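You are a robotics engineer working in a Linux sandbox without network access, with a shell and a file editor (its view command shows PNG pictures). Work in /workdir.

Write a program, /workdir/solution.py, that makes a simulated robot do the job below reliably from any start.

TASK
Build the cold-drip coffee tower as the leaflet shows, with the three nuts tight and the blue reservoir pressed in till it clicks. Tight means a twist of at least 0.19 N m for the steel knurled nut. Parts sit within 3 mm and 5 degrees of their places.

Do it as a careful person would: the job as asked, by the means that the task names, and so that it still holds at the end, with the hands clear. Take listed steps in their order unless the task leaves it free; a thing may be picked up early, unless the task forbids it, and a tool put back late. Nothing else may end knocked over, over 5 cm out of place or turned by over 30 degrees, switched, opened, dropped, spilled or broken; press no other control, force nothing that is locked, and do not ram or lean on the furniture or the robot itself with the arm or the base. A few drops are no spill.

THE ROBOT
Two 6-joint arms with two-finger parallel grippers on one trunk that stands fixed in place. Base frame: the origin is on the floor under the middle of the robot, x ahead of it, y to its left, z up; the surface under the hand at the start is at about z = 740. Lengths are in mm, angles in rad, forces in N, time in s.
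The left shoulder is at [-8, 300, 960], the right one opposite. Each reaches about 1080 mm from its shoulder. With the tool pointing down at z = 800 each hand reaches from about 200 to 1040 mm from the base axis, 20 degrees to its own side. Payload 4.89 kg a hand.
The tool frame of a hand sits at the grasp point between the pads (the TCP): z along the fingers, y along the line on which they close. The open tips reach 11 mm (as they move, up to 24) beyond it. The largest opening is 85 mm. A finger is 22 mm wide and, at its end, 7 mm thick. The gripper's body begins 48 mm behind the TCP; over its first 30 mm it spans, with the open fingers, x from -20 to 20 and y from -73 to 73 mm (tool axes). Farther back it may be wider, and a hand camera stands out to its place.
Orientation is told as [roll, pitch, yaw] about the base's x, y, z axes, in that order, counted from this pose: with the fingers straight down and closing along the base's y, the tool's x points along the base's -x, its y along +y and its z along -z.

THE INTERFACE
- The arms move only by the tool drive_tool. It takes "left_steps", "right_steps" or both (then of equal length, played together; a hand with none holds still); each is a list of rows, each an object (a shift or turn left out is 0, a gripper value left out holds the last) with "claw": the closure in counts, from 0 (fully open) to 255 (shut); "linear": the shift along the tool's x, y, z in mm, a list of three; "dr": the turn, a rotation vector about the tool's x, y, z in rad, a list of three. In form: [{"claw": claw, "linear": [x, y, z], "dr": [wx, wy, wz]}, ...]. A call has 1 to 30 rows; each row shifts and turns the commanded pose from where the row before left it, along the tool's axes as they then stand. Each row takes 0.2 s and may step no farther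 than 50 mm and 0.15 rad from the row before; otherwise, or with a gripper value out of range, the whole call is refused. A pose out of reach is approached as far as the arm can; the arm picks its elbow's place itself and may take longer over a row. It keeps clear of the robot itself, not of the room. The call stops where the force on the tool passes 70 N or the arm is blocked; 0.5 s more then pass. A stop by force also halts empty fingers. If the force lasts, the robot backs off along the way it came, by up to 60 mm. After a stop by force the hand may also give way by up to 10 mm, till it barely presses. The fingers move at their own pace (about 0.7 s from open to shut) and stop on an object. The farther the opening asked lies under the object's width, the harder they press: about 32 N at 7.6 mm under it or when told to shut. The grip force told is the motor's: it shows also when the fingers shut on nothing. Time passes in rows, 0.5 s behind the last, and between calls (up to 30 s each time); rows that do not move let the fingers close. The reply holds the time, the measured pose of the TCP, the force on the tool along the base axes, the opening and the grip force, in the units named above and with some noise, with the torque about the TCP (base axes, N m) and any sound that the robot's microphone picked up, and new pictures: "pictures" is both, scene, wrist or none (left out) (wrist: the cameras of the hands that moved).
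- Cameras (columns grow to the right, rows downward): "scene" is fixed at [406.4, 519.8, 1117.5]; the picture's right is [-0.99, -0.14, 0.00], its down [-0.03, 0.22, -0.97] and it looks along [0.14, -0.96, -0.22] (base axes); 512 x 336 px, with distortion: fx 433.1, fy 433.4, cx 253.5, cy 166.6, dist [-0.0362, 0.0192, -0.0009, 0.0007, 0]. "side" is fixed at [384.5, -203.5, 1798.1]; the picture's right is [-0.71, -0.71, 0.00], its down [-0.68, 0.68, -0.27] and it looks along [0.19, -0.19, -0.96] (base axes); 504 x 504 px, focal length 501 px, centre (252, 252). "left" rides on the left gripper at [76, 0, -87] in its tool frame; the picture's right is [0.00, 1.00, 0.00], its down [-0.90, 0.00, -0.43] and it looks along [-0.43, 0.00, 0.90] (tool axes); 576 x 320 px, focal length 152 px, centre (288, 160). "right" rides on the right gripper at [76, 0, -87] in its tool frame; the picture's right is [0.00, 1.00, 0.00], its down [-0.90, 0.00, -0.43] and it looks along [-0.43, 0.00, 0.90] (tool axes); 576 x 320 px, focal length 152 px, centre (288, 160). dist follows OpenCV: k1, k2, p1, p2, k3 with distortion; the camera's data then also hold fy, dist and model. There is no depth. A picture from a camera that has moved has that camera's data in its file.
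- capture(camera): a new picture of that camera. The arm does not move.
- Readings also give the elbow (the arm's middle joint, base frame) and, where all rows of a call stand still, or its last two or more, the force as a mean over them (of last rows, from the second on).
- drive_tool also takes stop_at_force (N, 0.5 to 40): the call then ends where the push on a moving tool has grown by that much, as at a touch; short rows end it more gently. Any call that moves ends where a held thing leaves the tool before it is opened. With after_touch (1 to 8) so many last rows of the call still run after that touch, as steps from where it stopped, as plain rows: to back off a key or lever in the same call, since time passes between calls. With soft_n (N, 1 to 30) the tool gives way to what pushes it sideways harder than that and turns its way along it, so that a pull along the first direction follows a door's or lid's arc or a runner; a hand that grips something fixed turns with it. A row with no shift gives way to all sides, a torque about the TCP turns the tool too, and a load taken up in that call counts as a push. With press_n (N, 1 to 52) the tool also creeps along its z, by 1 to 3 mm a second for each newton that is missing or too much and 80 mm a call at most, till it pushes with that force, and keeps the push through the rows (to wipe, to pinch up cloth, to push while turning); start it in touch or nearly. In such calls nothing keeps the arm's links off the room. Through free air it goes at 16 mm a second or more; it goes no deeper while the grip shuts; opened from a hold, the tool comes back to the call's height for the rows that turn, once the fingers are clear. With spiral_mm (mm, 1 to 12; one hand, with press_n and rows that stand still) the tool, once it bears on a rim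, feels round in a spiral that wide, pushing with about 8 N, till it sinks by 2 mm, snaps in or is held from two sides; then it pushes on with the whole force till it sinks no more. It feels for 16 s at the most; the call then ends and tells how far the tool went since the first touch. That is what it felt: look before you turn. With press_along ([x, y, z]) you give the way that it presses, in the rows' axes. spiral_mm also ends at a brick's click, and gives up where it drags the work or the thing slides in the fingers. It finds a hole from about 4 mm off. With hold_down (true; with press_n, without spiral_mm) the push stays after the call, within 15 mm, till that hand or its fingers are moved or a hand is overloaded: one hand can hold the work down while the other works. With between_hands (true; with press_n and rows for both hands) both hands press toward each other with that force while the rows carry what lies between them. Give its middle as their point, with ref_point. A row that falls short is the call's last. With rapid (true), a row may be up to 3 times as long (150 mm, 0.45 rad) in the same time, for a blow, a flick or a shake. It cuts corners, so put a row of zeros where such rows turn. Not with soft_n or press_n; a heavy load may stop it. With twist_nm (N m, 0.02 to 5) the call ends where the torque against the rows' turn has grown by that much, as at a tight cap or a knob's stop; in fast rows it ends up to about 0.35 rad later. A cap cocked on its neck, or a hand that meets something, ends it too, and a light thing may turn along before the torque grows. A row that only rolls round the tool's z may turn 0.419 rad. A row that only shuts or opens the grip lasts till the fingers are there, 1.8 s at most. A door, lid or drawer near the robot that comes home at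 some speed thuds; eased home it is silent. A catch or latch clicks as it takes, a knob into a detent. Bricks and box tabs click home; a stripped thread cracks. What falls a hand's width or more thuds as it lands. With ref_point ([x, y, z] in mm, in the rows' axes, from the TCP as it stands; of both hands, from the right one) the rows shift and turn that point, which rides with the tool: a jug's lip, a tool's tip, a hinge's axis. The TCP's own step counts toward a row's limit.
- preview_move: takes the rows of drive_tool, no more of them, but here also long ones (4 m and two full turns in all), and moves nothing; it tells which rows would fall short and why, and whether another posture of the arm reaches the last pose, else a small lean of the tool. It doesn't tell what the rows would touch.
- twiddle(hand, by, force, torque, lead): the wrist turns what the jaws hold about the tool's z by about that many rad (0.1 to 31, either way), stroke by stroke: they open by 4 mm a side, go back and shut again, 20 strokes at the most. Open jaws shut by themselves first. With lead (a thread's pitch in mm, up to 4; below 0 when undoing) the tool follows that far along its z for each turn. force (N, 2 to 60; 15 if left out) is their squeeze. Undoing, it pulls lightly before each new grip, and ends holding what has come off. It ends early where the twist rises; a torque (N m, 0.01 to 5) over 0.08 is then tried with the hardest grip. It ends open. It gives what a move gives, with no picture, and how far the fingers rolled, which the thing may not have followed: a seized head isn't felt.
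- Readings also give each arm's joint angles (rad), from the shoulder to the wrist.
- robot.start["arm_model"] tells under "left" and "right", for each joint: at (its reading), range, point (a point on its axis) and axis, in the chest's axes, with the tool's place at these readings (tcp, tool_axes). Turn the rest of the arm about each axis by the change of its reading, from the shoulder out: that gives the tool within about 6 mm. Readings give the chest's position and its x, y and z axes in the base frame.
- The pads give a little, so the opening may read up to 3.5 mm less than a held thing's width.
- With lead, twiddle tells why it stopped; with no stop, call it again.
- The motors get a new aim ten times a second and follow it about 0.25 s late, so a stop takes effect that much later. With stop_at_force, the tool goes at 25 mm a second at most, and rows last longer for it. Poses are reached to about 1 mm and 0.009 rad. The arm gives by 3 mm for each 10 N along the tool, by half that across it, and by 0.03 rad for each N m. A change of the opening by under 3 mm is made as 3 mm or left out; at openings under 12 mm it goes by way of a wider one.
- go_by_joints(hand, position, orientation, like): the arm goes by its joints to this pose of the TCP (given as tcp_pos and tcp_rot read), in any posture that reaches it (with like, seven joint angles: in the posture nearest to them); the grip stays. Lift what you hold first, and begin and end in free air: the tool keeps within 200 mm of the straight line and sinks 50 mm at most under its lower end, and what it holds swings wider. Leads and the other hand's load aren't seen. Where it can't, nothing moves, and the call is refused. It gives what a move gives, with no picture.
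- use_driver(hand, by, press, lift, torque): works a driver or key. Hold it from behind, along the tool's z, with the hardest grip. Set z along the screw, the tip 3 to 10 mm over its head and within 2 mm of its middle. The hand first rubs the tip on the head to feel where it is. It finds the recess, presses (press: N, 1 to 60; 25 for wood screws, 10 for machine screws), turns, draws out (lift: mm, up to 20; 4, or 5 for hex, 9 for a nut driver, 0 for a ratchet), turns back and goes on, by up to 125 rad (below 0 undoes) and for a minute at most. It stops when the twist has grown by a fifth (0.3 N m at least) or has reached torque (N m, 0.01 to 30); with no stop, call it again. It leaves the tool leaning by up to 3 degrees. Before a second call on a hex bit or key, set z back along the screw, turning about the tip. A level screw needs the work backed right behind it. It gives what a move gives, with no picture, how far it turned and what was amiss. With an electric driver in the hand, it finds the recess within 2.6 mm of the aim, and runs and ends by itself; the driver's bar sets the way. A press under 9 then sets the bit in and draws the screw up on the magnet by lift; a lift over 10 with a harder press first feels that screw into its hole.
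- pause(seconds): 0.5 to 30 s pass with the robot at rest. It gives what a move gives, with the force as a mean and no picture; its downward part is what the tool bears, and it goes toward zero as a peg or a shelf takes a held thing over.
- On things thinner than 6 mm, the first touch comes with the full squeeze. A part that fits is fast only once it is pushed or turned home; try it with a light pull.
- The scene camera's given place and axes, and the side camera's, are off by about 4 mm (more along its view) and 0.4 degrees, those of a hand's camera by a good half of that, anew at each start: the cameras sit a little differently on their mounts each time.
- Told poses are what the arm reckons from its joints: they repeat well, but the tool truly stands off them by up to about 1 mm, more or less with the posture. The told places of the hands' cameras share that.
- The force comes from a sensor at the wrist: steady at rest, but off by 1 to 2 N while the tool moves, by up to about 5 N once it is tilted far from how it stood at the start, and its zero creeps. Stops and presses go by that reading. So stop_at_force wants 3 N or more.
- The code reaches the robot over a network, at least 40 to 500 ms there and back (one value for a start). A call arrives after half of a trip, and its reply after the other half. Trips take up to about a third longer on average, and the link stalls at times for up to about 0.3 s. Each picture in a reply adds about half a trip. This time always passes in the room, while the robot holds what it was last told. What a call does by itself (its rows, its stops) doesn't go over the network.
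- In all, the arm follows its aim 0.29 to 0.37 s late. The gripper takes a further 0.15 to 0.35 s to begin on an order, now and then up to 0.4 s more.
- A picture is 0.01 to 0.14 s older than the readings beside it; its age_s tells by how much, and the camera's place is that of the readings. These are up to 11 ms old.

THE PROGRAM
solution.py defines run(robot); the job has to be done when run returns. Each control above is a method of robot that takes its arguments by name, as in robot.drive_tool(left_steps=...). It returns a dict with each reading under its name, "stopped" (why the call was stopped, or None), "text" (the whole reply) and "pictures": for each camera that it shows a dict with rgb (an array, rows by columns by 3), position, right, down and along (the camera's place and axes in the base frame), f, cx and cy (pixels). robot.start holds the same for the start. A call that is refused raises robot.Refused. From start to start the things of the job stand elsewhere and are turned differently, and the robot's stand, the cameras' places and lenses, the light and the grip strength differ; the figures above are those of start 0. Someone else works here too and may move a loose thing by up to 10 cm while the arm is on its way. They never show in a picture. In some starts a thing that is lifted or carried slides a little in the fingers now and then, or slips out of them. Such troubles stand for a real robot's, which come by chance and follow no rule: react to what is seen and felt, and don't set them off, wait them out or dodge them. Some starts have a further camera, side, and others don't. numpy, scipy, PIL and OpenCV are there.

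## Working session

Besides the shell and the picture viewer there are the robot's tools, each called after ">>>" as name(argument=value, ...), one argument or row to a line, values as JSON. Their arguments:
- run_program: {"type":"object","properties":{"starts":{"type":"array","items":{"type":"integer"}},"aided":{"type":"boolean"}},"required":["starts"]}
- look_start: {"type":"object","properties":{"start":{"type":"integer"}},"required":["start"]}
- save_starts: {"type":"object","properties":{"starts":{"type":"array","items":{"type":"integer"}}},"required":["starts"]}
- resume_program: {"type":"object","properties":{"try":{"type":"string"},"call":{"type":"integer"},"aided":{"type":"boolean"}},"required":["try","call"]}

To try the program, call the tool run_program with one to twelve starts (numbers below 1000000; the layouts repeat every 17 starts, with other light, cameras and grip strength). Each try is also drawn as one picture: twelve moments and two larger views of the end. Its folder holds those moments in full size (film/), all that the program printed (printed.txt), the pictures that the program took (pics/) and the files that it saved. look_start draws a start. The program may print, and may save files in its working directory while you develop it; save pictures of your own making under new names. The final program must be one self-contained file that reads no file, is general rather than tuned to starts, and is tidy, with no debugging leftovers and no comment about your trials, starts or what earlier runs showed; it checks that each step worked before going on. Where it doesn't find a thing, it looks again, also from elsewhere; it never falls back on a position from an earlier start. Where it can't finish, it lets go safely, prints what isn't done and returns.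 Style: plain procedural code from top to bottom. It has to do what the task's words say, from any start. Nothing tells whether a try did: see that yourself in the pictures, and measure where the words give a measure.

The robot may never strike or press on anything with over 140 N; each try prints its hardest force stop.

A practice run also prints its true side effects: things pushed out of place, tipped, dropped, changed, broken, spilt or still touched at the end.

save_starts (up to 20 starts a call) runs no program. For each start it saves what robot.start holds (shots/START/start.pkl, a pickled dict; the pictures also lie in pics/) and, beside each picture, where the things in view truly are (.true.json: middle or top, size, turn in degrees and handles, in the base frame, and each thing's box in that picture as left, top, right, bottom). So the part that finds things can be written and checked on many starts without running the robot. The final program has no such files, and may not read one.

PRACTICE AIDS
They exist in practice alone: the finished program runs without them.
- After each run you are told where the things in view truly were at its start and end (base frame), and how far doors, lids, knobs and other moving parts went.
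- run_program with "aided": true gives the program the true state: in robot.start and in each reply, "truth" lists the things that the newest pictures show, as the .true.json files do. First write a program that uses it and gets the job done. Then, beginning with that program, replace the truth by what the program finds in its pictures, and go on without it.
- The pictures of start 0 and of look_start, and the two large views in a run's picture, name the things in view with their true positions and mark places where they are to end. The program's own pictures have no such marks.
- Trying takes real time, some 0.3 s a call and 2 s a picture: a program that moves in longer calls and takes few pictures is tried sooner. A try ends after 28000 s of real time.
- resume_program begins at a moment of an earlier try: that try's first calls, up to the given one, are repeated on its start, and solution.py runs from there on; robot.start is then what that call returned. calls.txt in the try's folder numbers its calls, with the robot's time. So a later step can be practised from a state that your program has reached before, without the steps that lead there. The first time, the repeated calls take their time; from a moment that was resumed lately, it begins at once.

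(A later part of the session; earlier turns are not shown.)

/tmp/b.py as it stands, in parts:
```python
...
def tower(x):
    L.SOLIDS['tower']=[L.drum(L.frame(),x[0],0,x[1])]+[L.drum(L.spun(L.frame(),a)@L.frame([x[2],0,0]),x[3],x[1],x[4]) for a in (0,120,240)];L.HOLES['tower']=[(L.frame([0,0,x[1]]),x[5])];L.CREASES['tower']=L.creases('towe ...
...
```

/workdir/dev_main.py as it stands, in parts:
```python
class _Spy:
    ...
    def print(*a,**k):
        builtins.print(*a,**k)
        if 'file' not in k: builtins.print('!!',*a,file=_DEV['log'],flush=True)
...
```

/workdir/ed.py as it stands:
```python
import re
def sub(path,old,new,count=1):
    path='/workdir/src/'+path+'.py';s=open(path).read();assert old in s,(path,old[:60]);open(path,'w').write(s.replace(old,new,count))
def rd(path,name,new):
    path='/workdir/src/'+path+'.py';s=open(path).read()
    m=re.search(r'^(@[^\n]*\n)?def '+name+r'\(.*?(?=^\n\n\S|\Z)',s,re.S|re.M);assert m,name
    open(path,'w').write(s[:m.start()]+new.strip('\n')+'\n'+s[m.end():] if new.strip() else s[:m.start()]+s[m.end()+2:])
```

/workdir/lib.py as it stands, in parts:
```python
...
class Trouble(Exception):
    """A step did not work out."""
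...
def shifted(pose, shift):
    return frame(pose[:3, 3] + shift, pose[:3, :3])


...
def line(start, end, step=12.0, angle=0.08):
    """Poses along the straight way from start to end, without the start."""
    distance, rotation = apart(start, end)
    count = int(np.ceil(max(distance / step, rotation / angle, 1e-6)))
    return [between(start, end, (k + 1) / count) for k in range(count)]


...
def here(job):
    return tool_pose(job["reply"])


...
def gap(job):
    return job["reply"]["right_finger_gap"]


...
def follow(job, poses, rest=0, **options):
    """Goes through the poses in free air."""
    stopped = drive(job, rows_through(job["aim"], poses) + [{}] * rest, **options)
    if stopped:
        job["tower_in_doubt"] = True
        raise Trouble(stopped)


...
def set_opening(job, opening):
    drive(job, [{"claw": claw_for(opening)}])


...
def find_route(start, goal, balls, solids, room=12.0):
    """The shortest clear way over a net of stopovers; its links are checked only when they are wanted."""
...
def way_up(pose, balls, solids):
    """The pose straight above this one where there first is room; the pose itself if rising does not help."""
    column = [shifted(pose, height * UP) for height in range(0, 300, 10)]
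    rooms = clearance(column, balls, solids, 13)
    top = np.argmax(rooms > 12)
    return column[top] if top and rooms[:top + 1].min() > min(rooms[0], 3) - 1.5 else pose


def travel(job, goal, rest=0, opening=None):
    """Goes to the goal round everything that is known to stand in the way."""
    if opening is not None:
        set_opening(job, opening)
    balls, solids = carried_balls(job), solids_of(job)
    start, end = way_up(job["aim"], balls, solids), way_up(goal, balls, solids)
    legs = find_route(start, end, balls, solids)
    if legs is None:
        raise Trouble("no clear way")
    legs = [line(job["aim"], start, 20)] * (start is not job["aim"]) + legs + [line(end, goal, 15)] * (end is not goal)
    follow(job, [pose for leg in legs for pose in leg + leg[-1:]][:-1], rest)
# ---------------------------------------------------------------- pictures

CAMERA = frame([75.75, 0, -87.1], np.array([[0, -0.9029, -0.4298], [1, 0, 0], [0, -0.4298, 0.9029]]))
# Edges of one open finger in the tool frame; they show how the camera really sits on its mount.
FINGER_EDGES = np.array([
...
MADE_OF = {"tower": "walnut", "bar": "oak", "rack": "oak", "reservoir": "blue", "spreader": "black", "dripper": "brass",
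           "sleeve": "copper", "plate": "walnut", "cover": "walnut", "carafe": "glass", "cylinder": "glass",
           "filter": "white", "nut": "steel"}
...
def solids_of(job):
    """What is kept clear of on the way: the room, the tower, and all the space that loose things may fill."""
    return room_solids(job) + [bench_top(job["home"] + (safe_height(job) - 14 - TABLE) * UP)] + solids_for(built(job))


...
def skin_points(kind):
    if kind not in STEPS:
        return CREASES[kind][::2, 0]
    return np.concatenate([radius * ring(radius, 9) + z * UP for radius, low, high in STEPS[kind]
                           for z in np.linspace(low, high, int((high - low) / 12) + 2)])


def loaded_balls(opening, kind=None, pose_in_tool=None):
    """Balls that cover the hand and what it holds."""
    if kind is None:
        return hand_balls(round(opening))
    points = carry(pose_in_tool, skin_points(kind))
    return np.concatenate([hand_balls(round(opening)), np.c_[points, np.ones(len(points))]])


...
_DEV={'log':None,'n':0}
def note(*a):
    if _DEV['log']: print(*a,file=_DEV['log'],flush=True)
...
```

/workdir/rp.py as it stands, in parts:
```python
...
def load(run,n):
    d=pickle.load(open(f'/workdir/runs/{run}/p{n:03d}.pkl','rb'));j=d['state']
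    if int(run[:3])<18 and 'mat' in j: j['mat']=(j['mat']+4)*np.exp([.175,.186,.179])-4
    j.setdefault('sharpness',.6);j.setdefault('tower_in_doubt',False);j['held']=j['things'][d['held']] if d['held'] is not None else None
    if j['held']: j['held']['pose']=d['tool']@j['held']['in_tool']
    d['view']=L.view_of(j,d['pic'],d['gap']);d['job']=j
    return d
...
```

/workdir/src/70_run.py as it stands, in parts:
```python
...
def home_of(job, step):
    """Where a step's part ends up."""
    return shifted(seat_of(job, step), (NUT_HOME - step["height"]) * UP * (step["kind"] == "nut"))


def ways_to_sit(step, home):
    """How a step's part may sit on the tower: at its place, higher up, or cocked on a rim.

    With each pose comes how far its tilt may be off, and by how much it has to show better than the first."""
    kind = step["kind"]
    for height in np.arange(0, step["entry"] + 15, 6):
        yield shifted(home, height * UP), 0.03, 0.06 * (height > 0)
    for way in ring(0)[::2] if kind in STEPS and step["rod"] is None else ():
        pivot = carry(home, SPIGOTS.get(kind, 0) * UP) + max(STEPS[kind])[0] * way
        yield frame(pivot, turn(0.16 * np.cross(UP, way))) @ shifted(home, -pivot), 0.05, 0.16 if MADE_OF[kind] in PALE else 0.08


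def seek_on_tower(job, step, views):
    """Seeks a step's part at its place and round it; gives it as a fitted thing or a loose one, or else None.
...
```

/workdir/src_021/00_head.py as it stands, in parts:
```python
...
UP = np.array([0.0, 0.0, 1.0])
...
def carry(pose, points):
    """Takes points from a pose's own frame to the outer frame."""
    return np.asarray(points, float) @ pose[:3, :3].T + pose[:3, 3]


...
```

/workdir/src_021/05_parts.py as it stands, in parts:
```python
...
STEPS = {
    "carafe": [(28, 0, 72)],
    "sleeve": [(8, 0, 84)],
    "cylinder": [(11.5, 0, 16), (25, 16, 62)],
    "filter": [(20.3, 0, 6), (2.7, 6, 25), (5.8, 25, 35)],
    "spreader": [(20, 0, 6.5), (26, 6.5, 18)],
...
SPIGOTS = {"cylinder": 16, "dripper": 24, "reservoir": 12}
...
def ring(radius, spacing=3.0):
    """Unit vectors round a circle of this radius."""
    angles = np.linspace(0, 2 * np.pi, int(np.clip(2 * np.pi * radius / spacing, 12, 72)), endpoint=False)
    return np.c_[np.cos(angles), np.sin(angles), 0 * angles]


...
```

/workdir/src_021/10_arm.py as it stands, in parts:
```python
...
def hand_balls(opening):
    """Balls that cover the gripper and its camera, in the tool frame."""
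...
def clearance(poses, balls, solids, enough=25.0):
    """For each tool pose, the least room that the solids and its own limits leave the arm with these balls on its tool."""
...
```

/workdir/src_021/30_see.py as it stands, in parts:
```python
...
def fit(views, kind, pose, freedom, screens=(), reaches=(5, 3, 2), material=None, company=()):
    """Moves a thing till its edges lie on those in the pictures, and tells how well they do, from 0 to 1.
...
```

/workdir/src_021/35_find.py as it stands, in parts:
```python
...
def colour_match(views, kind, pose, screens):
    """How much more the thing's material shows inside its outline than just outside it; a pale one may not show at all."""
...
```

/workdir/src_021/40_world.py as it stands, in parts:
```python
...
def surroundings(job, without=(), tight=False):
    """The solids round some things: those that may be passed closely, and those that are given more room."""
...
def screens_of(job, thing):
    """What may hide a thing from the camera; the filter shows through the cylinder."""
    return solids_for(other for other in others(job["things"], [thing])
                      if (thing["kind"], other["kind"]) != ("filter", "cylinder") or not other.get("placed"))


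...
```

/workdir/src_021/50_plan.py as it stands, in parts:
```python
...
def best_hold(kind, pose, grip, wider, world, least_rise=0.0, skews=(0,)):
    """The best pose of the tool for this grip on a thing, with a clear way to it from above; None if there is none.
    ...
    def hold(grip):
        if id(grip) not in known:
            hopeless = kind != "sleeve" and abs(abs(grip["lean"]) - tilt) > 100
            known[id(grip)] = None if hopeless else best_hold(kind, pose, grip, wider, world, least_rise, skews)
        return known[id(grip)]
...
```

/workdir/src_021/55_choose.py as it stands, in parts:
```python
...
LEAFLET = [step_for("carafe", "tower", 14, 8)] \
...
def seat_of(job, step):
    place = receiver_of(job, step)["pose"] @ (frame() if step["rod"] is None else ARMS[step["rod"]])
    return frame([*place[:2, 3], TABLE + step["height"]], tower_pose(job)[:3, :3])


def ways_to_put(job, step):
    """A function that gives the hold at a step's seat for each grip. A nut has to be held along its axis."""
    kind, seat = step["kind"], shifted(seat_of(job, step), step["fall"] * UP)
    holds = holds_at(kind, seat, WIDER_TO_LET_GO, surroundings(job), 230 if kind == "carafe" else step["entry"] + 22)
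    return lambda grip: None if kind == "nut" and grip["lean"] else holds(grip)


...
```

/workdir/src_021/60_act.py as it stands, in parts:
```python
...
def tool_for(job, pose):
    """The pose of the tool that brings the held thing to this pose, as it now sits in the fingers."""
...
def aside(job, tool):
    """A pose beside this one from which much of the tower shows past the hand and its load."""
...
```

```bash
cd /workdir && ./mk dev_main.py && cat > tseat3.py <<'E'
from rp import *
import re,collections
R=collections.defaultdict(list)
for run in sys.argv[1:]:
    txt=open(f'runs/{run}/log.txt').read().split('== step ')[1:]
    for i,t in enumerate(txt):
        m=re.findall(r'  opened[^\n]*\n(?:  feel[^\n]*\n)*  pic (\d+)\n  tower (\S+).*\n  tower.*\n  seen.*\n(  seated.*)?',t)
        st=L.LEAFLET[i];k=st['kind']
        if not m or st['rod'] is not None or k=='plate': continue
        n=int(m[-1][0]);d=load(run,n);job=d['job'];v=d['view'];job['fastened']=True
        r=L.seek_on_tower(job,st,[v]);ok=bool(r and 'placed' in r)
        R[k].append(ok)
        if ok!=bool(m[-1][2]) or not ok: print(run,k,n,'now',ok,'was',m[-1][2], None if not r else (np.round(r['pose'][:3,3],1),np.degrees(np.arccos(min(r['pose'][2,2],1)))),flush=True)
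print({k:(sum(v),len(v)) for k,v in R.items()})
E
(timeout 550 python3 tseat3.py $(ls runs | grep -E '^(021|019)') > lg/a.txt 2>&1 &  timeout 550 python3 tseat3.py $(ls runs | grep -E '^(020|018)') > lg/b.txt 2>&1; wait); cat lg/a.txt lg/b.txt
```

```text
bash: lg/a.txt: Not a directory
bash: lg/b.txt: Not a directory
cat: lg/a.txt: Not a directory
cat: lg/b.txt: Not a directory
```

```bash
cd /workdir && (timeout 550 python3 tseat3.py $(ls runs | grep -E '^(021|019)') > /tmp/a.txt 2>&1 &  timeout 550 python3 tseat3.py $(ls runs | grep -E '^(020|018)') > /tmp/b.txt 2>&1; wait); cat /tmp/a.txt /tmp/b.txt
```

```text
Traceback (most recent call last):
  File "/workdir/tseat3.py", line 11, in <module>
    r=L.seek_on_tower(job,st,[v]);ok=bool(r and 'placed' in r)
  File "/workdir/lib.py", line 2083, in seek_on_tower
    note("  seated", true_offset(job, dict(part, pose=home_of(job, step))))  # dev
                     ~~~~~~~~~~~^^^^^^^^^^^^^^^^^^^^^^^^^^^^^^^^^^^^^^^^^^
  File "/workdir/lib.py", line 2211, in true_offset
    T=[t for t in getattr(job['robot'],'truth',[]) if thing['kind'] in t['name'].replace('reservoir cover','cover')]
                          ~~~^^^^^^^^^
KeyError: 'robot'
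Traceback (most recent call last):
  File "/workdir/tseat3.py", line 11, in <module>
    r=L.seek_on_tower(job,st,[v]);ok=bool(r and 'placed' in r)
  File "/workdir/lib.py", line 2083, in seek_on_tower
    note("  seated", true_offset(job, dict(part, pose=home_of(job, step))))  # dev
                     ~~~~~~~~~~~^^^^^^^^^^^^^^^^^^^^^^^^^^^^^^^^^^^^^^^^^^
  File "/workdir/lib.py", line 2211, in true_offset
    T=[t for t in getattr(job['robot'],'truth',[]) if thing['kind'] in t['name'].replace('reservoir cover','cover')]
                          ~~~^^^^^^^^^
KeyError: 'robot'
```

```bash
cd /workdir && sed -i "s/job\['fastened'\]=True/job['fastened']=True;job['robot']=None/" tseat3.py; (timeout 550 python3 tseat3.py $(ls runs | grep -E '^(021|019)') > /tmp/a.txt 2>&1 &  timeout 550 python3 tseat3.py $(ls runs | grep -E '^(020|018)') > /tmp/b.txt 2>&1; wait); cat /tmp/a.txt /tmp/b.txt
```

```text
{'carafe': (19, 19), 'cylinder': (20, 20), 'filter': (20, 20), 'spreader': (20, 20), 'dripper': (17, 17), 'reservoir': (17, 17), 'cover': (17, 17)}
{'carafe': (20, 20), 'cylinder': (20, 20), 'filter': (20, 20), 'spreader': (19, 19), 'dripper': (17, 17), 'reservoir': (17, 17), 'cover': (17, 17)}
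```

```bash
cd /workdir && cat > q.py <<'E'
from rp import *
d=load('021_start39',91);job=d['job'];v=d['view'];job['fastened']=True;job['robot']=None
L._DEV['log']=sys.stdout
st=L.LEAFLET[7];home=L.home_of(job,st);k='spreader';S=L.screens_of(job,{'kind':k})
for g,t,m in L.ways_to_sit(st,home):
    p,s=L.fit([v],k,g,np.diag([1,1,1.5,t,t,.005]),S,(4,3,2));print(round(s+.5*L.colour_match([v],k,p,S),2),m,np.round(p[:3,3]-home[:3,3],1),np.round(p[:3,2],2))
print(L.seek_on_tower(job,st,[v]))
E
python3 q.py; python3 tseat2.py 021_start39 | grep -A1 spreader
```

```text
0.94 0.0 [-1.9  1.2 -0.4] [ 0.03 -0.    1.  ]
0.92 0.06 [-1.5  1.   4.7] [ 0.03 -0.01  1.  ]
0.6 0.06 [-0.2  0.8 11.5] [-0.02 -0.    1.  ]
0.41 0.06 [ 0.3  0.8 17.6] [ 0. -0.  1.]
0.75 0.08 [ 0.2 -0.   2.9] [ 0.18 -0.    0.98]
0.85 0.08 [-1.5 -0.9  3.4] [0.1  0.17 0.98]
0.87 0.08 [-0.3 -1.   3.3] [-0.08  0.16  0.98]
0.91 0.08 [-1.4  0.9  2.1] [-0.12  0.01  0.99]
0.75 0.08 [-1.1 -1.4  3.6] [-0.07 -0.16  0.99]
0.71 0.08 [-0.5 -1.2  3.2] [ 0.11 -0.14  0.98]
  tower 0.58 [-0.   0.1 -0.3] [-0.     0.    -0.001]
  tower 0.58 [-0.   0.1 -0.2] [-0.001  0.    -0.002]
  seen 0.93 rest 0.93 [-1.8  1.  -0.3] 2.1 tilt 1.4
  seated 
{'kind': 'spreader', 'pose': array([[   1.   ,   -0.023,    0.   ,  783.627],
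       [   0.023,    1.   ,    0.   , -195.465],
       [   0.   ,    0.   ,    1.   ,  897.5  ],
       [   0.   ,    0.   ,    0.   ,    1.   ]]), 'placed': True}
spreader 1 score [0.93 0.93 0.93 0.93] d [2.14 2.14 2.14 2.14] tilt [1.35 1.35 1.35 1.35] gain [0.23 0.23 0.23 0.23]
    worst [('1_start39', 0.93, 2.14, 1.35, 0.23, 4.79, 9.77)]
```

```bash
cd /workdir && cat > q.py <<'E'
from ed import *
sub('70_run','''    for way in ring(0)[::2] if kind in STEPS and step["rod"] is None else ():
        pivot = carry(home, SPIGOTS.get(kind, 0) * UP) + max(STEPS[kind])[0] * way''','''    for way in ring(0) if kind in STEPS and kind != "filter" and step["rod"] is None else ():
        pivot = carry(home, step["entry"] * UP) + max(STEPS[kind])[0] * way''')
E
python3 q.py; ./mk dev_main.py;  (timeout 570 python3 tseat3.py $(ls runs | grep -E '^(021|019)') > /tmp/a.txt 2>&1 &  timeout 570 python3 tseat3.py $(ls runs | grep -E '^(020|018)') > /tmp/b.txt 2>&1; wait); cat /tmp/a.txt /tmp/b.txt
```

```text
021_start39 spreader 91 now False was   seated TRUE [-2.6  0.5 -0.5] t10 (array([ 780.1, -194.5,  899.3]), np.float64(9.523435938421729))
{'carafe': (19, 19), 'cylinder': (20, 20), 'filter': (20, 20), 'spreader': (19, 20), 'dripper': (17, 17), 'reservoir': (17, 17), 'cover': (17, 17)}
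{'carafe': (20, 20), 'cylinder': (20, 20), 'filter': (20, 20), 'spreader': (19, 19), 'dripper': (17, 17), 'reservoir': (17, 17), 'cover': (17, 17)}
```

```bash
cd /workdir && grep -n "carried_balls" src/*.py && cat src/10_arm.py | sed -n 60,135p && cat src/45_look.py
```

```text
src/25_route.py:60:    balls, solids = carried_balls(job), solids_of(job)
src/40_world.py:96:def carried_balls(job):
src/45_look.py:110:    balls = carried_balls(job)
src/60_act.py:179:    balls = carried_balls(job) if job["held"] else np.concatenate([hand_balls(85), hand_balls(40), hand_balls(0)])
src/60_act.py:282:    for pose, room in zip(poses, clearance(poses, carried_balls(job), solids_of(job))):
    rods = [(bend, bend + 140 * side, 72, 3), (bend, end, 52, 12), (end - 20 * side, knuckle, 52, 6),
            (knuckle - 10 * link, wrist + 10 * link, 52, 5), (wrist - 20 * z, wrist + 60 * z, 48, 4)]
    balls = [np.c_[a + share * (b - a), np.full(len(a), radius)]
             for a, b, radius, count in rods for share in np.linspace(0, 1, count)]
    return np.stack(balls, 1)


def finger_tip(opening):
    """How far the finger tips reach beyond the TCP."""
    return np.sqrt(57.15 ** 2 - (opening / 2 - 5.5) ** 2) - 32.9


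def box_balls(low, high, radius, step):
    """Balls along the faces of a box, inside it."""
    ticks = [np.linspace(a + radius, b - radius, int(np.ceil(max(b - a - 2 * radius, 0) / step)) + 1)
             for a, b in zip(low, high)]
    grid = np.stack(np.meshgrid(*ticks, indexing="ij"), -1).reshape(-1, 3)
    grid = grid[((grid == grid.min(0)) | (grid == grid.max(0))).any(1)]
    return np.c_[grid, np.full(len(grid), radius)]


def link_balls(start, end, half_width):
    """Balls for a flat finger link that runs between two (y, z) points."""
    count = int(np.hypot(*np.subtract(end, start)) / 6) + 2
    return np.array([[x, y, z, 7.0] for y, z in np.linspace(start, end, count) for x in (6 - half_width, half_width - 6)])


@lru_cache(maxsize=64)
def hand_balls(opening):
    """Balls that cover the gripper and its camera, in the tool frame."""
    pad, tip = opening / 2, finger_tip(opening)
    crank = 0.8 * (1 - opening / 85) - 0.12
    knuckle, heel = (pad + 7.7, tip - 47), (pad + 28, tip - 53)
    crank_end = (31 + 32 * np.cos(crank), -86 + 32 * np.sin(crank))
    finger = np.concatenate([
        box_balls((-11, pad, tip - 37.5), (11, pad + 7.4, tip), 1.0, 5.5),
        box_balls((-8, pad + 7.5, tip - 44), (8, pad + 13.5, tip - 7.5), 3.0, 6),
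        link_balls(knuckle, heel, 14), link_balls(heel, crank_end, 14), link_balls(crank_end, (31, -86), 8),
        link_balls(knuckle, (13.2, -80), 17), link_balls((13.2, -72), (13.2, -80), 20),
        link_balls((0, -56), (15, -56), 12), link_balls((15, -56), (36, -85), 12)])
    camera = box_balls((-15, -15, -15), (15, 15, 15), 4.0, 8)
    camera[:, :3] = camera[:, :3] @ turn([0, -0.444, 0]).T + [82.5, 0, -101]
    ring = [[31 * np.cos(a), 31 * np.sin(a), z, 9.0] for a in np.linspace(0, 2 * np.pi, 20, False) for z in (-110, -122)]
    trunk = [[0, 0, z, 41.0] for z in (-142, -155, -170)] + [[0, 0, -69, 20.0], [0, 0, -90, 27.0], [0, 0, -115, 36.0]]
    stalk = [[x, 0, -147 + 0.47 * x, 8.0] for x in (42, 50, 58, 66)]
    return np.concatenate([finger, finger * [1, -1, 1, 1], camera, ring, trunk, stalk,
                           box_balls((-55, -18, -126), (-29, 18, -86), 3.0, 7)])


def clearance(poses, balls, solids, enough=25.0):
    """For each tool pose, the least room that the solids and its own limits leave the arm with these balls on its tool."""
    poses = np.reshape(poses, (-1, 4, 4))
    joints = joints_for(poses)
    good = ~np.isnan(joints[:, 0])
    result = np.full(len(poses), -99.0)
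    if not good.any():
        return result
    poses = poses[good]
    hand = balls[:, :3] @ poses[:, :3, :3].transpose(0, 2, 1) + poses[:, None, :3, 3]
    arm = arm_balls(joints[good])
    radii = np.tile(np.r_[balls[:, 3], arm[0, :, 3]], len(poses))
    centres = np.concatenate([hand, arm[..., :3]], 1).reshape(-1, 3)
    lows, highs = (np.ascontiguousarray(centres.T + sign * (radii + enough), np.float32) for sign in (-1, 1))
    lowest_corner, highest_corner = lows.min(1), highs.max(1)
    gaps = np.full(len(radii), enough)
    for solid in solids:
        extent = np.abs(solid["pose"][:3, :3]) @ solid["half"]
        low, high = solid["pose"][:3, 3] - extent, solid["pose"][:3, 3] + extent
        if (low < highest_corner).all() and (high > lowest_corner).all():
            near = np.nonzero(((lows < np.float32(high)[:, None]) & (highs > np.float32(low)[:, None])).all(0))[0]
            if len(near):
                gaps[near] = np.minimum(gaps[near], distance_to(solid, centres[near]) - radii[near])
    result[good] = np.minimum(gaps.reshape(len(poses), -1).min(1), leeway(joints[good]))
    return result




# ---------------------------------------------------------------- looking

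# Where the tool goes to see the whole bench: its place from the tower's foot, its yaw and its lean.
SURVEY = [(150, -185, 180, 0, -6), (70, -185, 160, 0, 0), (-20, -185, 160, 0, 0), (-110, -185, 160, 0, 0),
          (-180, -200, 150, 0, -22), (-180, -20, 150, 0, -22), (-140, 60, 160, 0, 0), (-20, 0, 290, 0, 0), (120, -20, 290, 0, 0)]
BENCH_SPOTS = [(-240, -320), (-40, -320), (160, -320), (-240, -130), (160, -130), (-200, 70), (160, 50), (-40, -140)]


def tower_pose(job):
    return job["things"][0]["pose"]


def snap(job):
    return job["robot"].capture(camera="right")["pictures"]["right"]


def view_of(job, picture, opening):
    view = make_view(picture, job["mount"], opening)
    tell_materials(view, job["mat"], job.get("home"))
    return view


def look(job):
    job["view"] = view_of(job, snap(job), gap(job))
    return job["view"]


def find_tower(job):
    """Finds the base from high above, and gives the pictures taken for it."""
    pictures = []
    move(job, nudged(job, max(1080 - here(job)[2, 3], 0) * UP))
    for y in (-330, -180):
        for x in (480, 620, 760):
            move(job, frame([x, y, 1080], tool_axes(0, 0)), rest=2)
            pictures.append(snap(job))
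        job["mount"] = find_mount(pictures)
        job["mat"] = mat_colour([make_view(picture, job["mount"], 85) for picture in pictures], (450, -560), (780, -250))
        floor = floor_grid((380, -480), (920, y + 330), CELL)
        found = search([view_of(job, picture, 85) for picture in pictures], ["tower"], floor, np.ones(floor.shape[:2]), [])
        if found and (found[0]["score"] > 0.75 or y > -330):
            job.update(things=[dict(found[0], placed=True)], home=found[0]["pose"][:3, 3])
            return pictures
    raise Trouble("the base with its rods is not in sight")


def survey_pictures(job):
    pictures = []
    set_opening(job, 85)
    for x, y, z, yaw, lean in SURVEY:
        for higher in (0, 60, 140):
            goal = frame(job["home"] + [x, y, z + higher], tool_axes(yaw, lean))
            if clearance(goal, hand_balls(85), solids_of(job))[0] > 12:
                travel(job, goal, rest=2)
                pictures.append(snap(job))
                break
    return pictures


def find_leaflet(views, home):
    """The pose of the leaflet's foot: the line on the bench where its bright paper begins."""
    x, y = np.meshgrid(np.arange(-35.0, 36), np.arange(-180, 181, 6))
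    lines = []
    for foot in (spun(frame(home + [LEAFLET_FOOT, -170, 0]), yaw) for yaw in np.arange(-4, 4.1, 0.5)):
        points, rise = carry(foot, np.stack([x, y, 0 * x], -1)), 0
        for view in views:
            pixels = project(view, points)
            slope = np.gradient(np.log(sample(view["rgb"], pixels).mean(-1) + 20), axis=1)
            rise = rise + (np.clip(slope, -0.05, 0.05) * sample(view["open"], pixels, cv2.INTER_NEAREST)).sum(0)
        lines.append((rise.max(), foot @ frame([x[0, np.argmax(rise)], 0, 0])))
    return max(lines, key=lambda found: found[0])[1]


def search_area(job, views, low, high, doubted):
    """Seeks the doubted things, and those that are missing, between two corners on the table."""
    forget(job, doubted)
    floor = floor_grid(low, high, CELL)
    allowed = on_bench(job["home"], floor)
    job["things"] += search(views, missing(job), floor, allowed, job["things"], doubted)
    note("search", describe(job), missing(job))  # dev


def search_bench(job, views):
    foot = job["home"][:2]
    search_area(job, views, foot + [BENCH_FRONT, WALL], foot + [LEAFLET_FOOT + 20, 220], loose_things(job))


def survey(job):
    search_bench(job, [view_of(job, picture, 85) for picture in survey_pictures(job)])


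def first_survey(job):
    """Learns the camera's mount and sharpness, the light and the exact places of tower and leaflet, and finds the parts."""
    pictures = find_tower(job)
    pictures += survey_pictures(job)
    job["mount"] = find_mount(pictures)
    foot = job["home"][:2]
    job["mat"] = mat_colour([make_view(picture, job["mount"], 85) for picture in pictures], foot + [-300, -370], foot + [240, 85])
    views = [view_of(job, picture, 85) for picture in pictures]
    job["things"][0]["pose"], job["sharpness"] = fit(views, "tower", tower_pose(job), SLIDING, (), (5, 3, 2, 2))
    job["leaflet"] = find_leaflet(views, job["home"])
    note("sharpness", round(job["sharpness"], 2), np.round(job["leaflet"][0, 3] - foot[0]))  # dev
    search_bench(job, views)


def viewpoints(job, target, count):
    """Poses of the tool that show a point from close by and from different sides."""
    poses, rays, screens = [], [], solids_for(built(job))
    balls = carried_balls(job)
    for axes in (tool_axes(yaw, lean) for yaw in range(-150, 151, 30) for lean in (-20, 15, 40)):
        eye_height = rise_to_safety(frame(-axes @ CAMERA[:3, 3], axes), balls, safe_height(job)) + 2
        for across, down in ((0, -0.25), (-0.7, -0.2), (0.7, -0.2), (0, -0.6)):
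            ray = unit(axes @ CAMERA[:3, :3] @ [across, down, 1])
            for farther in (0, 70) if ray[2] < -0.4 else ():
                distance = max((target[2] - eye_height) / ray[2], 120) + farther
                poses.append(frame(target - distance * ray - axes @ CAMERA[:3, 3], axes))
                rays.append(distance * ray)
    poses, rays = np.array(poses), np.array(rays)
    hidden = np.min([first_hit(solid, target, target - rays, 8) for solid in screens], 0) < 1
    worth = np.where(clearance(poses, balls, solids_of(job), 14) > 12.5, 1.0, 0) * np.where(hidden, 50, 130) \
        / np.linalg.norm(rays, axis=1)
    joints, last, chosen, novelty = np.nan_to_num(joints_for(poses)), joints_for(here(job))[0], [], np.ones(len(poses))
    for _ in range(count):
        index = np.argmax(worth * novelty / (1 + 0.12 * np.abs(joints - np.nan_to_num(last)).max(1)))
        if worth[index] > 0:
            chosen.append(poses[index])
        novelty, last = np.minimum(novelty, np.linalg.norm(unit(rays) - unit(rays[index]), axis=1)), joints[index]
    return chosen


def look_around(job, target, count):
    if not job["held"]:
        set_opening(job, 85)
    views = []
    for pose in viewpoints(job, target, count):
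        travel(job, pose, rest=2)
        views.append(look(job))
    return views


def search_near(job, spot, count=4):
    """Takes a close look round a spot, and seeks anew all that was thought to be there."""
    spot = np.array([spot[0], spot[1], TABLE + 25])
    views = look_around(job, spot, count)
    doubted = [thing for thing in loose_parts(job) if np.linalg.norm((middle_of(thing["kind"], thing["pose"]) - spot)[:2]) < 70]
    known = len(job["things"]) - len(doubted)
    search_area(job, views, spot[:2] - 140, spot[:2] + 140, doubted)
    for thing in job["things"][known:]:
        thing["inspected"] = np.linalg.norm((middle_of(thing["kind"], thing["pose"]) - spot)[:2]) < 70


def find_missing(job, kinds):
    """Looks over the bench, and then into each part of it, till no thing of these kinds is missing."""
    if set(kinds) & set(missing(job)):
        survey(job)
    for spot in BENCH_SPOTS:
        if set(kinds) & set(missing(job)):
            search_near(job, job["home"][:2] + spot, 3)


def past_load(job, view):
    """The view without the part that the held thing takes up."""
    if not job["held"]:
        return view
    pose = view["pose"] @ np.linalg.inv(job["mount"]) @ job["held"]["in_tool"]
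    return dict(view, open=view["open"] * (1 - covered_by(view, job["held"]["kind"], pose)))


def fit_tower(job, views, shift, angle, reaches, moved=frame()):
    """The motion that lays all that is built on the pictures, and how well it does."""
    base, *parts = [dict(thing, pose=moved @ thing["pose"]) for thing in built(job)]
    stack = [thing for thing in parts if thing["kind"] in ("plate", "sleeve")]
    freedom, screens = np.diag([shift, shift, 0.7, 0.003, 0.003, angle]), solids_for(others(parts, stack) + loose_things(job))
    pose, score = fit([past_load(job, view) for view in views], "tower", base["pose"], freedom, screens, reaches, company=stack)
    note(f"  tower {score:.2f}", np.round(pose[:3, 3] - base["pose"][:3, 3], 1), np.round(turn_vector(pose[:3, :3] @ base["pose"][:3, :3].T), 3))  # dev
    return pose @ np.linalg.inv(tower_pose(job)), score


def shift_tower(job, motion):
    """Lets all that is built follow a motion, as far as that runs along the table."""
    old = tower_pose(job)
    middle = carry(motion @ old, 100 * UP)
    new = frame([*middle[:2], TABLE], turn(turn_vector(motion[:3, :3]) * UP) @ old[:3, :3])
    for thing in built(job):
        thing["pose"] = new @ np.linalg.inv(old) @ thing["pose"]


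def locate_tower(job, views, reach):
    """The motion that takes the tower to where the views show it, at most this far off, and how well they do."""
    motion, score = fit_tower(job, views, 4.0, 0.05, (6, 4, 2, 2))
    if score < 0.7 * job["sharpness"]:
        floor = floor_grid(tower_pose(job)[:2, 3] - reach, tower_pose(job)[:2, 3] + reach, CELL)
        for found in search([past_load(job, view) for view in views], ["tower"], floor, on_bench(job["home"], floor), []):
            pose = min(same_poses("tower", found["pose"]), key=lambda pose: apart(pose, tower_pose(job))[1])
            other = fit_tower(job, views, 4.0, 0.05, (6, 4, 2, 2), pose @ np.linalg.inv(tower_pose(job)))
            motion, score = max((motion, score), other, key=lambda result: result[1])
    return motion, score


def measure_tower(job):
    """Looks at the tower from three sides to learn exactly how it stands, since its base can slide."""
    views = look_around(job, carry(tower_pose(job), 130 * UP), 3)
    motion, score = locate_tower(job, views, 130)
    if score < 0.45 * job["sharpness"]:
        job["tower_in_doubt"] = True
        raise Trouble("the tower cannot be made out")
    shift_tower(job, motion)
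    return views
```

```bash
cd /workdir && grep -n "loaded_balls" src/*.py *.py | grep -v "^lib.py\|^solution.py"; cat > q.py <<'E'
from ed import *
rd('40_world','loaded_balls','''
def loaded_balls(opening, kind, *poses_in_tool):
    """Balls that cover the hand and what it holds."""
    points = np.concatenate([carry(pose, skin_points(kind)) for pose in poses_in_tool])
    return np.concatenate([hand_balls(round(opening)), np.c_[points, np.ones(len(points))]])
''')
rd('40_world','carried_balls','''
def unseen_sag(job):
    """How far the held thing may have slid down without that showing, as a see-through one can."""
    return 25 if job["held"] and MADE_OF[job["held"]["kind"]] in ("glass", "blue") else 0


def carried_balls(job, sag=0):
    """Balls that cover the hand and its load, also if that hangs lower by this much."""
    held, opening = job["held"], min(gap(job), 85)
    if not held:
        return hand_balls(round(opening))
    return loaded_balls(opening, held["kind"], *(shifted(held["in_tool"], -drop * here(job)[2, :3]) for drop in {0, sag}))
''')
rd('25_route','travel','''
def travel(job, goal, rest=0, opening=None):
    """Goes to the goal round everything that is known to stand in the way, if it can with room for the load to sag."""
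    if opening is not None:
        set_opening(job, opening)
    for sag in sorted({unseen_sag(job), 0}, reverse=True):
        balls, solids = carried_balls(job, sag), solids_of(job)
        start, end = way_up(job["aim"], balls, solids), way_up(goal, balls, solids)
        legs = (not sag or clearance([start, end], balls, solids).min() > 12) and find_route(start, end, balls, solids)
        if legs:
            note("  sag", sag, round(start[2, 3] - job["aim"][2, 3]), round(end[2, 3] - goal[2, 3])) if unseen_sag(job) else None  # dev
            legs = [line(job["aim"], start, 20)] * (start is not job["aim"]) + legs + [line(end, goal, 15)] * (end is not goal)
            return follow(job, [pose for leg in legs for pose in leg + leg[-1:]][:-1], rest)
    raise Trouble("no clear way")
''')
sub('60_act','clearance(poses, carried_balls(job), solids_of(job))','clearance(poses, carried_balls(job, unseen_sag(job)), solids_of(job))')
E
python3 q.py; ./mk dev_main.py; cat tsmoke.py; sed -n 1,60p src/10_arm.py
```

```text
src/40_world.py:88:def loaded_balls(opening, kind=None, pose_in_tool=None):
src/40_world.py:98:    return loaded_balls(min(gap(job), 85), *([held["kind"], held["in_tool"]] if held else []))
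src/50_plan.py:96:        rise = max(rise_to_safety(tool, loaded_balls(width, kind, np.linalg.inv(grip["tool"]))), least_rise)
e2.py:56:        rise = max(rise_to_safety(tool, loaded_balls(width, kind, np.linalg.inv(grip["tool"]))), least_rise)
from rp import *
import time,re
L._DEV['log']=sys.stdout
run='018_start4';txt=open(f'runs/{run}/log.txt').read().split('== step ')[1:]
for i in (1,4,6,12,16):
    t=txt[i];n=int(re.findall(r'  opened[^\n]*\n(?:  feel[^\n]*\n)*  pic (\d+)\n  tower',t)[-1])
    for m in (n-1,):
        d=load(run,m);j=d['job'];h=j['held']
        if not h: continue
        h['gripped']=h['in_tool'];T=d['tool']
        j['reply']={'right_tcp_pos':T[:3,3],'right_tcp_rot':L.Rotation.from_matrix(T[:3,:3]@L.POINTING_DOWN).as_euler('xyz'),'right_finger_gap':d['gap']}
        t0=time.time();L.see_in_hand(j,[d['view']]);print(time.time()-t0)
        p=T@h['in_tool'];s=L.seat_of(j,L.LEAFLET[i]);g=L.frame(s[:3,3]+L.LEAFLET[i]['fall']*L.UP,L.axes_along(p[:3,2]).T@p[:3,:3]);L.tool_for(j,g)
    d=load(run,n);j=d['job'];j['fastened']=True;j['robot']=None;t0=time.time();print(L.seek_on_tower(j,L.LEAFLET[i],[d['view']]) is not None,time.time()-t0)
# ---------------------------------------------------------------- the arm's shape and reach

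SHOULDER = np.array([60.0, -420.0, 960.0])
UPPER_ARM, FOREARM, WRIST_SIDE, WRIST_LINK, HAND = 425.0, 392.0, 134.0, 100.0, 242.0
JOINT_LOW = np.array([-2.6, -1.55, 0.22, -1.11, 0.2, -3.04])
JOINT_HIGH = np.array([1.5, 1.9, 2.77, 4.66, 2.58, 3.04])


def leeway(joints):
    """How far, as a rough length, the arm is from the ends of its joints' travel and from its own shoulder."""
    lift, elbow, pitch = joints.T[1:4]
    reach = UPPER_ARM * np.sin(lift) + FOREARM * np.sin(lift + elbow)
    travel_left = np.minimum(joints - JOINT_LOW, JOINT_HIGH - joints).min(1)
    return np.min([150 * travel_left, reach - 50, reach + WRIST_LINK * np.cos(lift + elbow - pitch) - 80], 0)


def joints_for(poses):
    """The right arm's six joint angles for each tool pose; NaN where it is out of reach."""
    poses = np.reshape(poses, (-1, 4, 4))
    x, z = poses[:, :3, 0], poses[:, :3, 2]
    wrist = poses[:, :3, 3] - HAND * z - SHOULDER
    with np.errstate(invalid="ignore"):
        pan = np.arctan2(wrist[:, 1], wrist[:, 0]) - np.arcsin(WRIST_SIDE / np.hypot(wrist[:, 0], wrist[:, 1]))
        out = np.stack([np.cos(pan), np.sin(pan), 0 * pan], 1)
        side = np.cross(UP, out)
        link = unit(np.cross(z, side))
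        end = wrist - WRIST_LINK * link
        reach, height = (end * out).sum(1), end[:, 2]
        elbow = np.arccos((reach ** 2 + height ** 2 - UPPER_ARM ** 2 - FOREARM ** 2) / (2 * UPPER_ARM * FOREARM))
        lift = np.arctan2(reach, height) - np.arctan2(FOREARM * np.sin(elbow), UPPER_ARM + FOREARM * np.cos(elbow))
        pitch = lift + elbow - np.arctan2(-link[:, 2], (link * out).sum(1))
        swing = np.arccos((z * side).sum(1))
        roll = np.arctan2((x * np.cross(link, z)).sum(1), -(x * link).sum(1))
        joints = np.stack([pan, lift, elbow, pitch, swing, roll], 1)
        joints[~(leeway(joints) > 0)] = np.nan
    return joints


def arm_points(joints):
    """Elbow, forearm's end, the wrist's two bends, the arm's sideways axis and the tool poses for rows of angles."""
    pan, lift, elbow, pitch, swing, roll = np.reshape(joints, (-1, 6)).T[:, :, None]
    out = np.concatenate([np.cos(pan), np.sin(pan), 0 * pan], 1)
    side = np.cross(UP, out)
    bend = SHOULDER + 7 * side + UPPER_ARM * (np.sin(lift) * out + np.cos(lift) * UP)
    end = bend + FOREARM * (np.sin(lift + elbow) * out + np.cos(lift + elbow) * UP)
    link = np.cos(lift + elbow - pitch) * out - np.sin(lift + elbow - pitch) * UP
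    knuckle = end + (WRIST_SIDE - 7) * side
    wrist = knuckle + WRIST_LINK * link
    z = np.sin(swing) * np.cross(side, link) + np.cos(swing) * side
    x = -np.cos(roll) * link + np.sin(roll) * np.cross(link, z)
    poses = np.tile(np.eye(4), (len(x), 1, 1))
    poses[:, :3] = np.stack([x, np.cross(z, x), z, wrist + HAND * z], 2)
    return bend, end, knuckle, wrist, side, poses


def arm_balls(joints):
    """Balls (x, y, z, radius) that cover the arm's links with a margin."""
    bend, end, knuckle, wrist, side, poses = arm_points(joints)
    link, z = unit(wrist - knuckle), poses[:, :3, 2]
    rods = [(bend, bend + 140 * side, 72, 3), (bend, end, 52, 12), (end - 20 * side, knuckle, 52, 6),
```

```bash
cd /workdir && cat > q.py <<'E'
from rp import *
import re,time
L._DEV['log']=sys.stdout
for run in ('021_start39','021_start56','021_start68','021_start69','021_start71'):
  txt=open(f'runs/{run}/log.txt').read().split('== step ')[1:]
  for i in (0,5,16):
    n=int(re.findall(r'grip gap.*\n(?:  feel[^\n]*\n)*  pic (\d+)',txt[i])[-1])
    d=load(run,n);j=d['job'];T=d['tool'];j['view']=d['view']
    j['reply']={'right_tcp_pos':T[:3,3],'right_tcp_rot':L.Rotation.from_matrix(T[:3,:3]@L.POINTING_DOWN).as_euler('xyz'),'right_finger_gap':d['gap']};j['aim']=T
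    out=[]
    def fol(job,poses,rest=0):
        out.append(len(poses));T=poses[-1];job['aim']=T
        job['reply']={'right_tcp_pos':T[:3,3],'right_tcp_rot':L.Rotation.from_matrix(T[:3,:3]@L.POINTING_DOWN).as_euler('xyz'),'right_finger_gap':d['gap']}
    L.follow=fol
    st=L.LEAFLET[i];h=j['held'];hold=L.ways_to_put(j,st)(h['grip']) if False else L.best_hold(st['kind'],L.seat_of(j,st),h['grip'],6,L.surroundings(j,[h]),230 if i==0 else st['entry']+22)
    if not hold: print('nohold');continue
    tool=L.shifted(L.tool_for(j,L.seat_of(j,st)@hold['turned']),hold['rise']*L.UP)
    t0=time.time();a=L.aside(j,tool);L.travel(j,a);L.travel(j,tool);print(run,i,np.round(a[:3,3]-tool[:3,3]),out,round(time.time()-t0,1))
E
python3 q.py
```

```text
  sag 25 30 0
  sag 25 0 0
021_start39 0 [30. 52.  0.] [14, 2] 0.1
  sag 25 30 0
  sag 25 0 20
021_start39 5 [30. 52. 30.] [21, 9] 0.2
  sag 25 30 0
  sag 25 0 20
021_start39 16 [-60.   0.   0.] [20, 7] 0.1
  sag 25 30 0
  sag 25 0 0
021_start56 0 [60.  0.  0.] [13, 5] 0.1
  sag 25 30 0
  sag 25 0 20
021_start56 5 [30. 52. 30.] [21, 9] 0.2
  sag 25 30 0
  sag 25 20 20
021_start56 16 [-52. -30.   0.] [21, 7] 0.1
  sag 25 30 0
  sag 25 0 0
021_start68 0 [ 30. -52.   0.] [15, 2] 0.1
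  sag 25 30 0
  sag 25 0 20
021_start68 5 [30. 52. 30.] [18, 5] 0.3
  sag 25 30 0
  sag 25 0 20
021_start68 16 [-60.   0.   0.] [22, 7] 0.3
  sag 25 30 0
  sag 25 0 0
021_start69 0 [30. 52.  0.] [14, 2] 0.1
  sag 25 30 0
  sag 25 0 20
021_start69 5 [30. 52. 30.] [22, 9] 0.2
  sag 25 30 0
  sag 25 20 20
021_start69 16 [-30. -52.   0.] [18, 7] 0.1
  sag 25 30 0
  sag 25 0 0
021_start71 0 [ 30. -52.   0.] [12, 2] 0.1
  sag 25 30 0
  sag 25 0 20
021_start71 5 [ 30. -52.  30.] [5, 5] 0.1
  sag 25 30 0
  sag 25 0 20
021_start71 16 [-60.   0.   0.] [24, 7] 0.4
```

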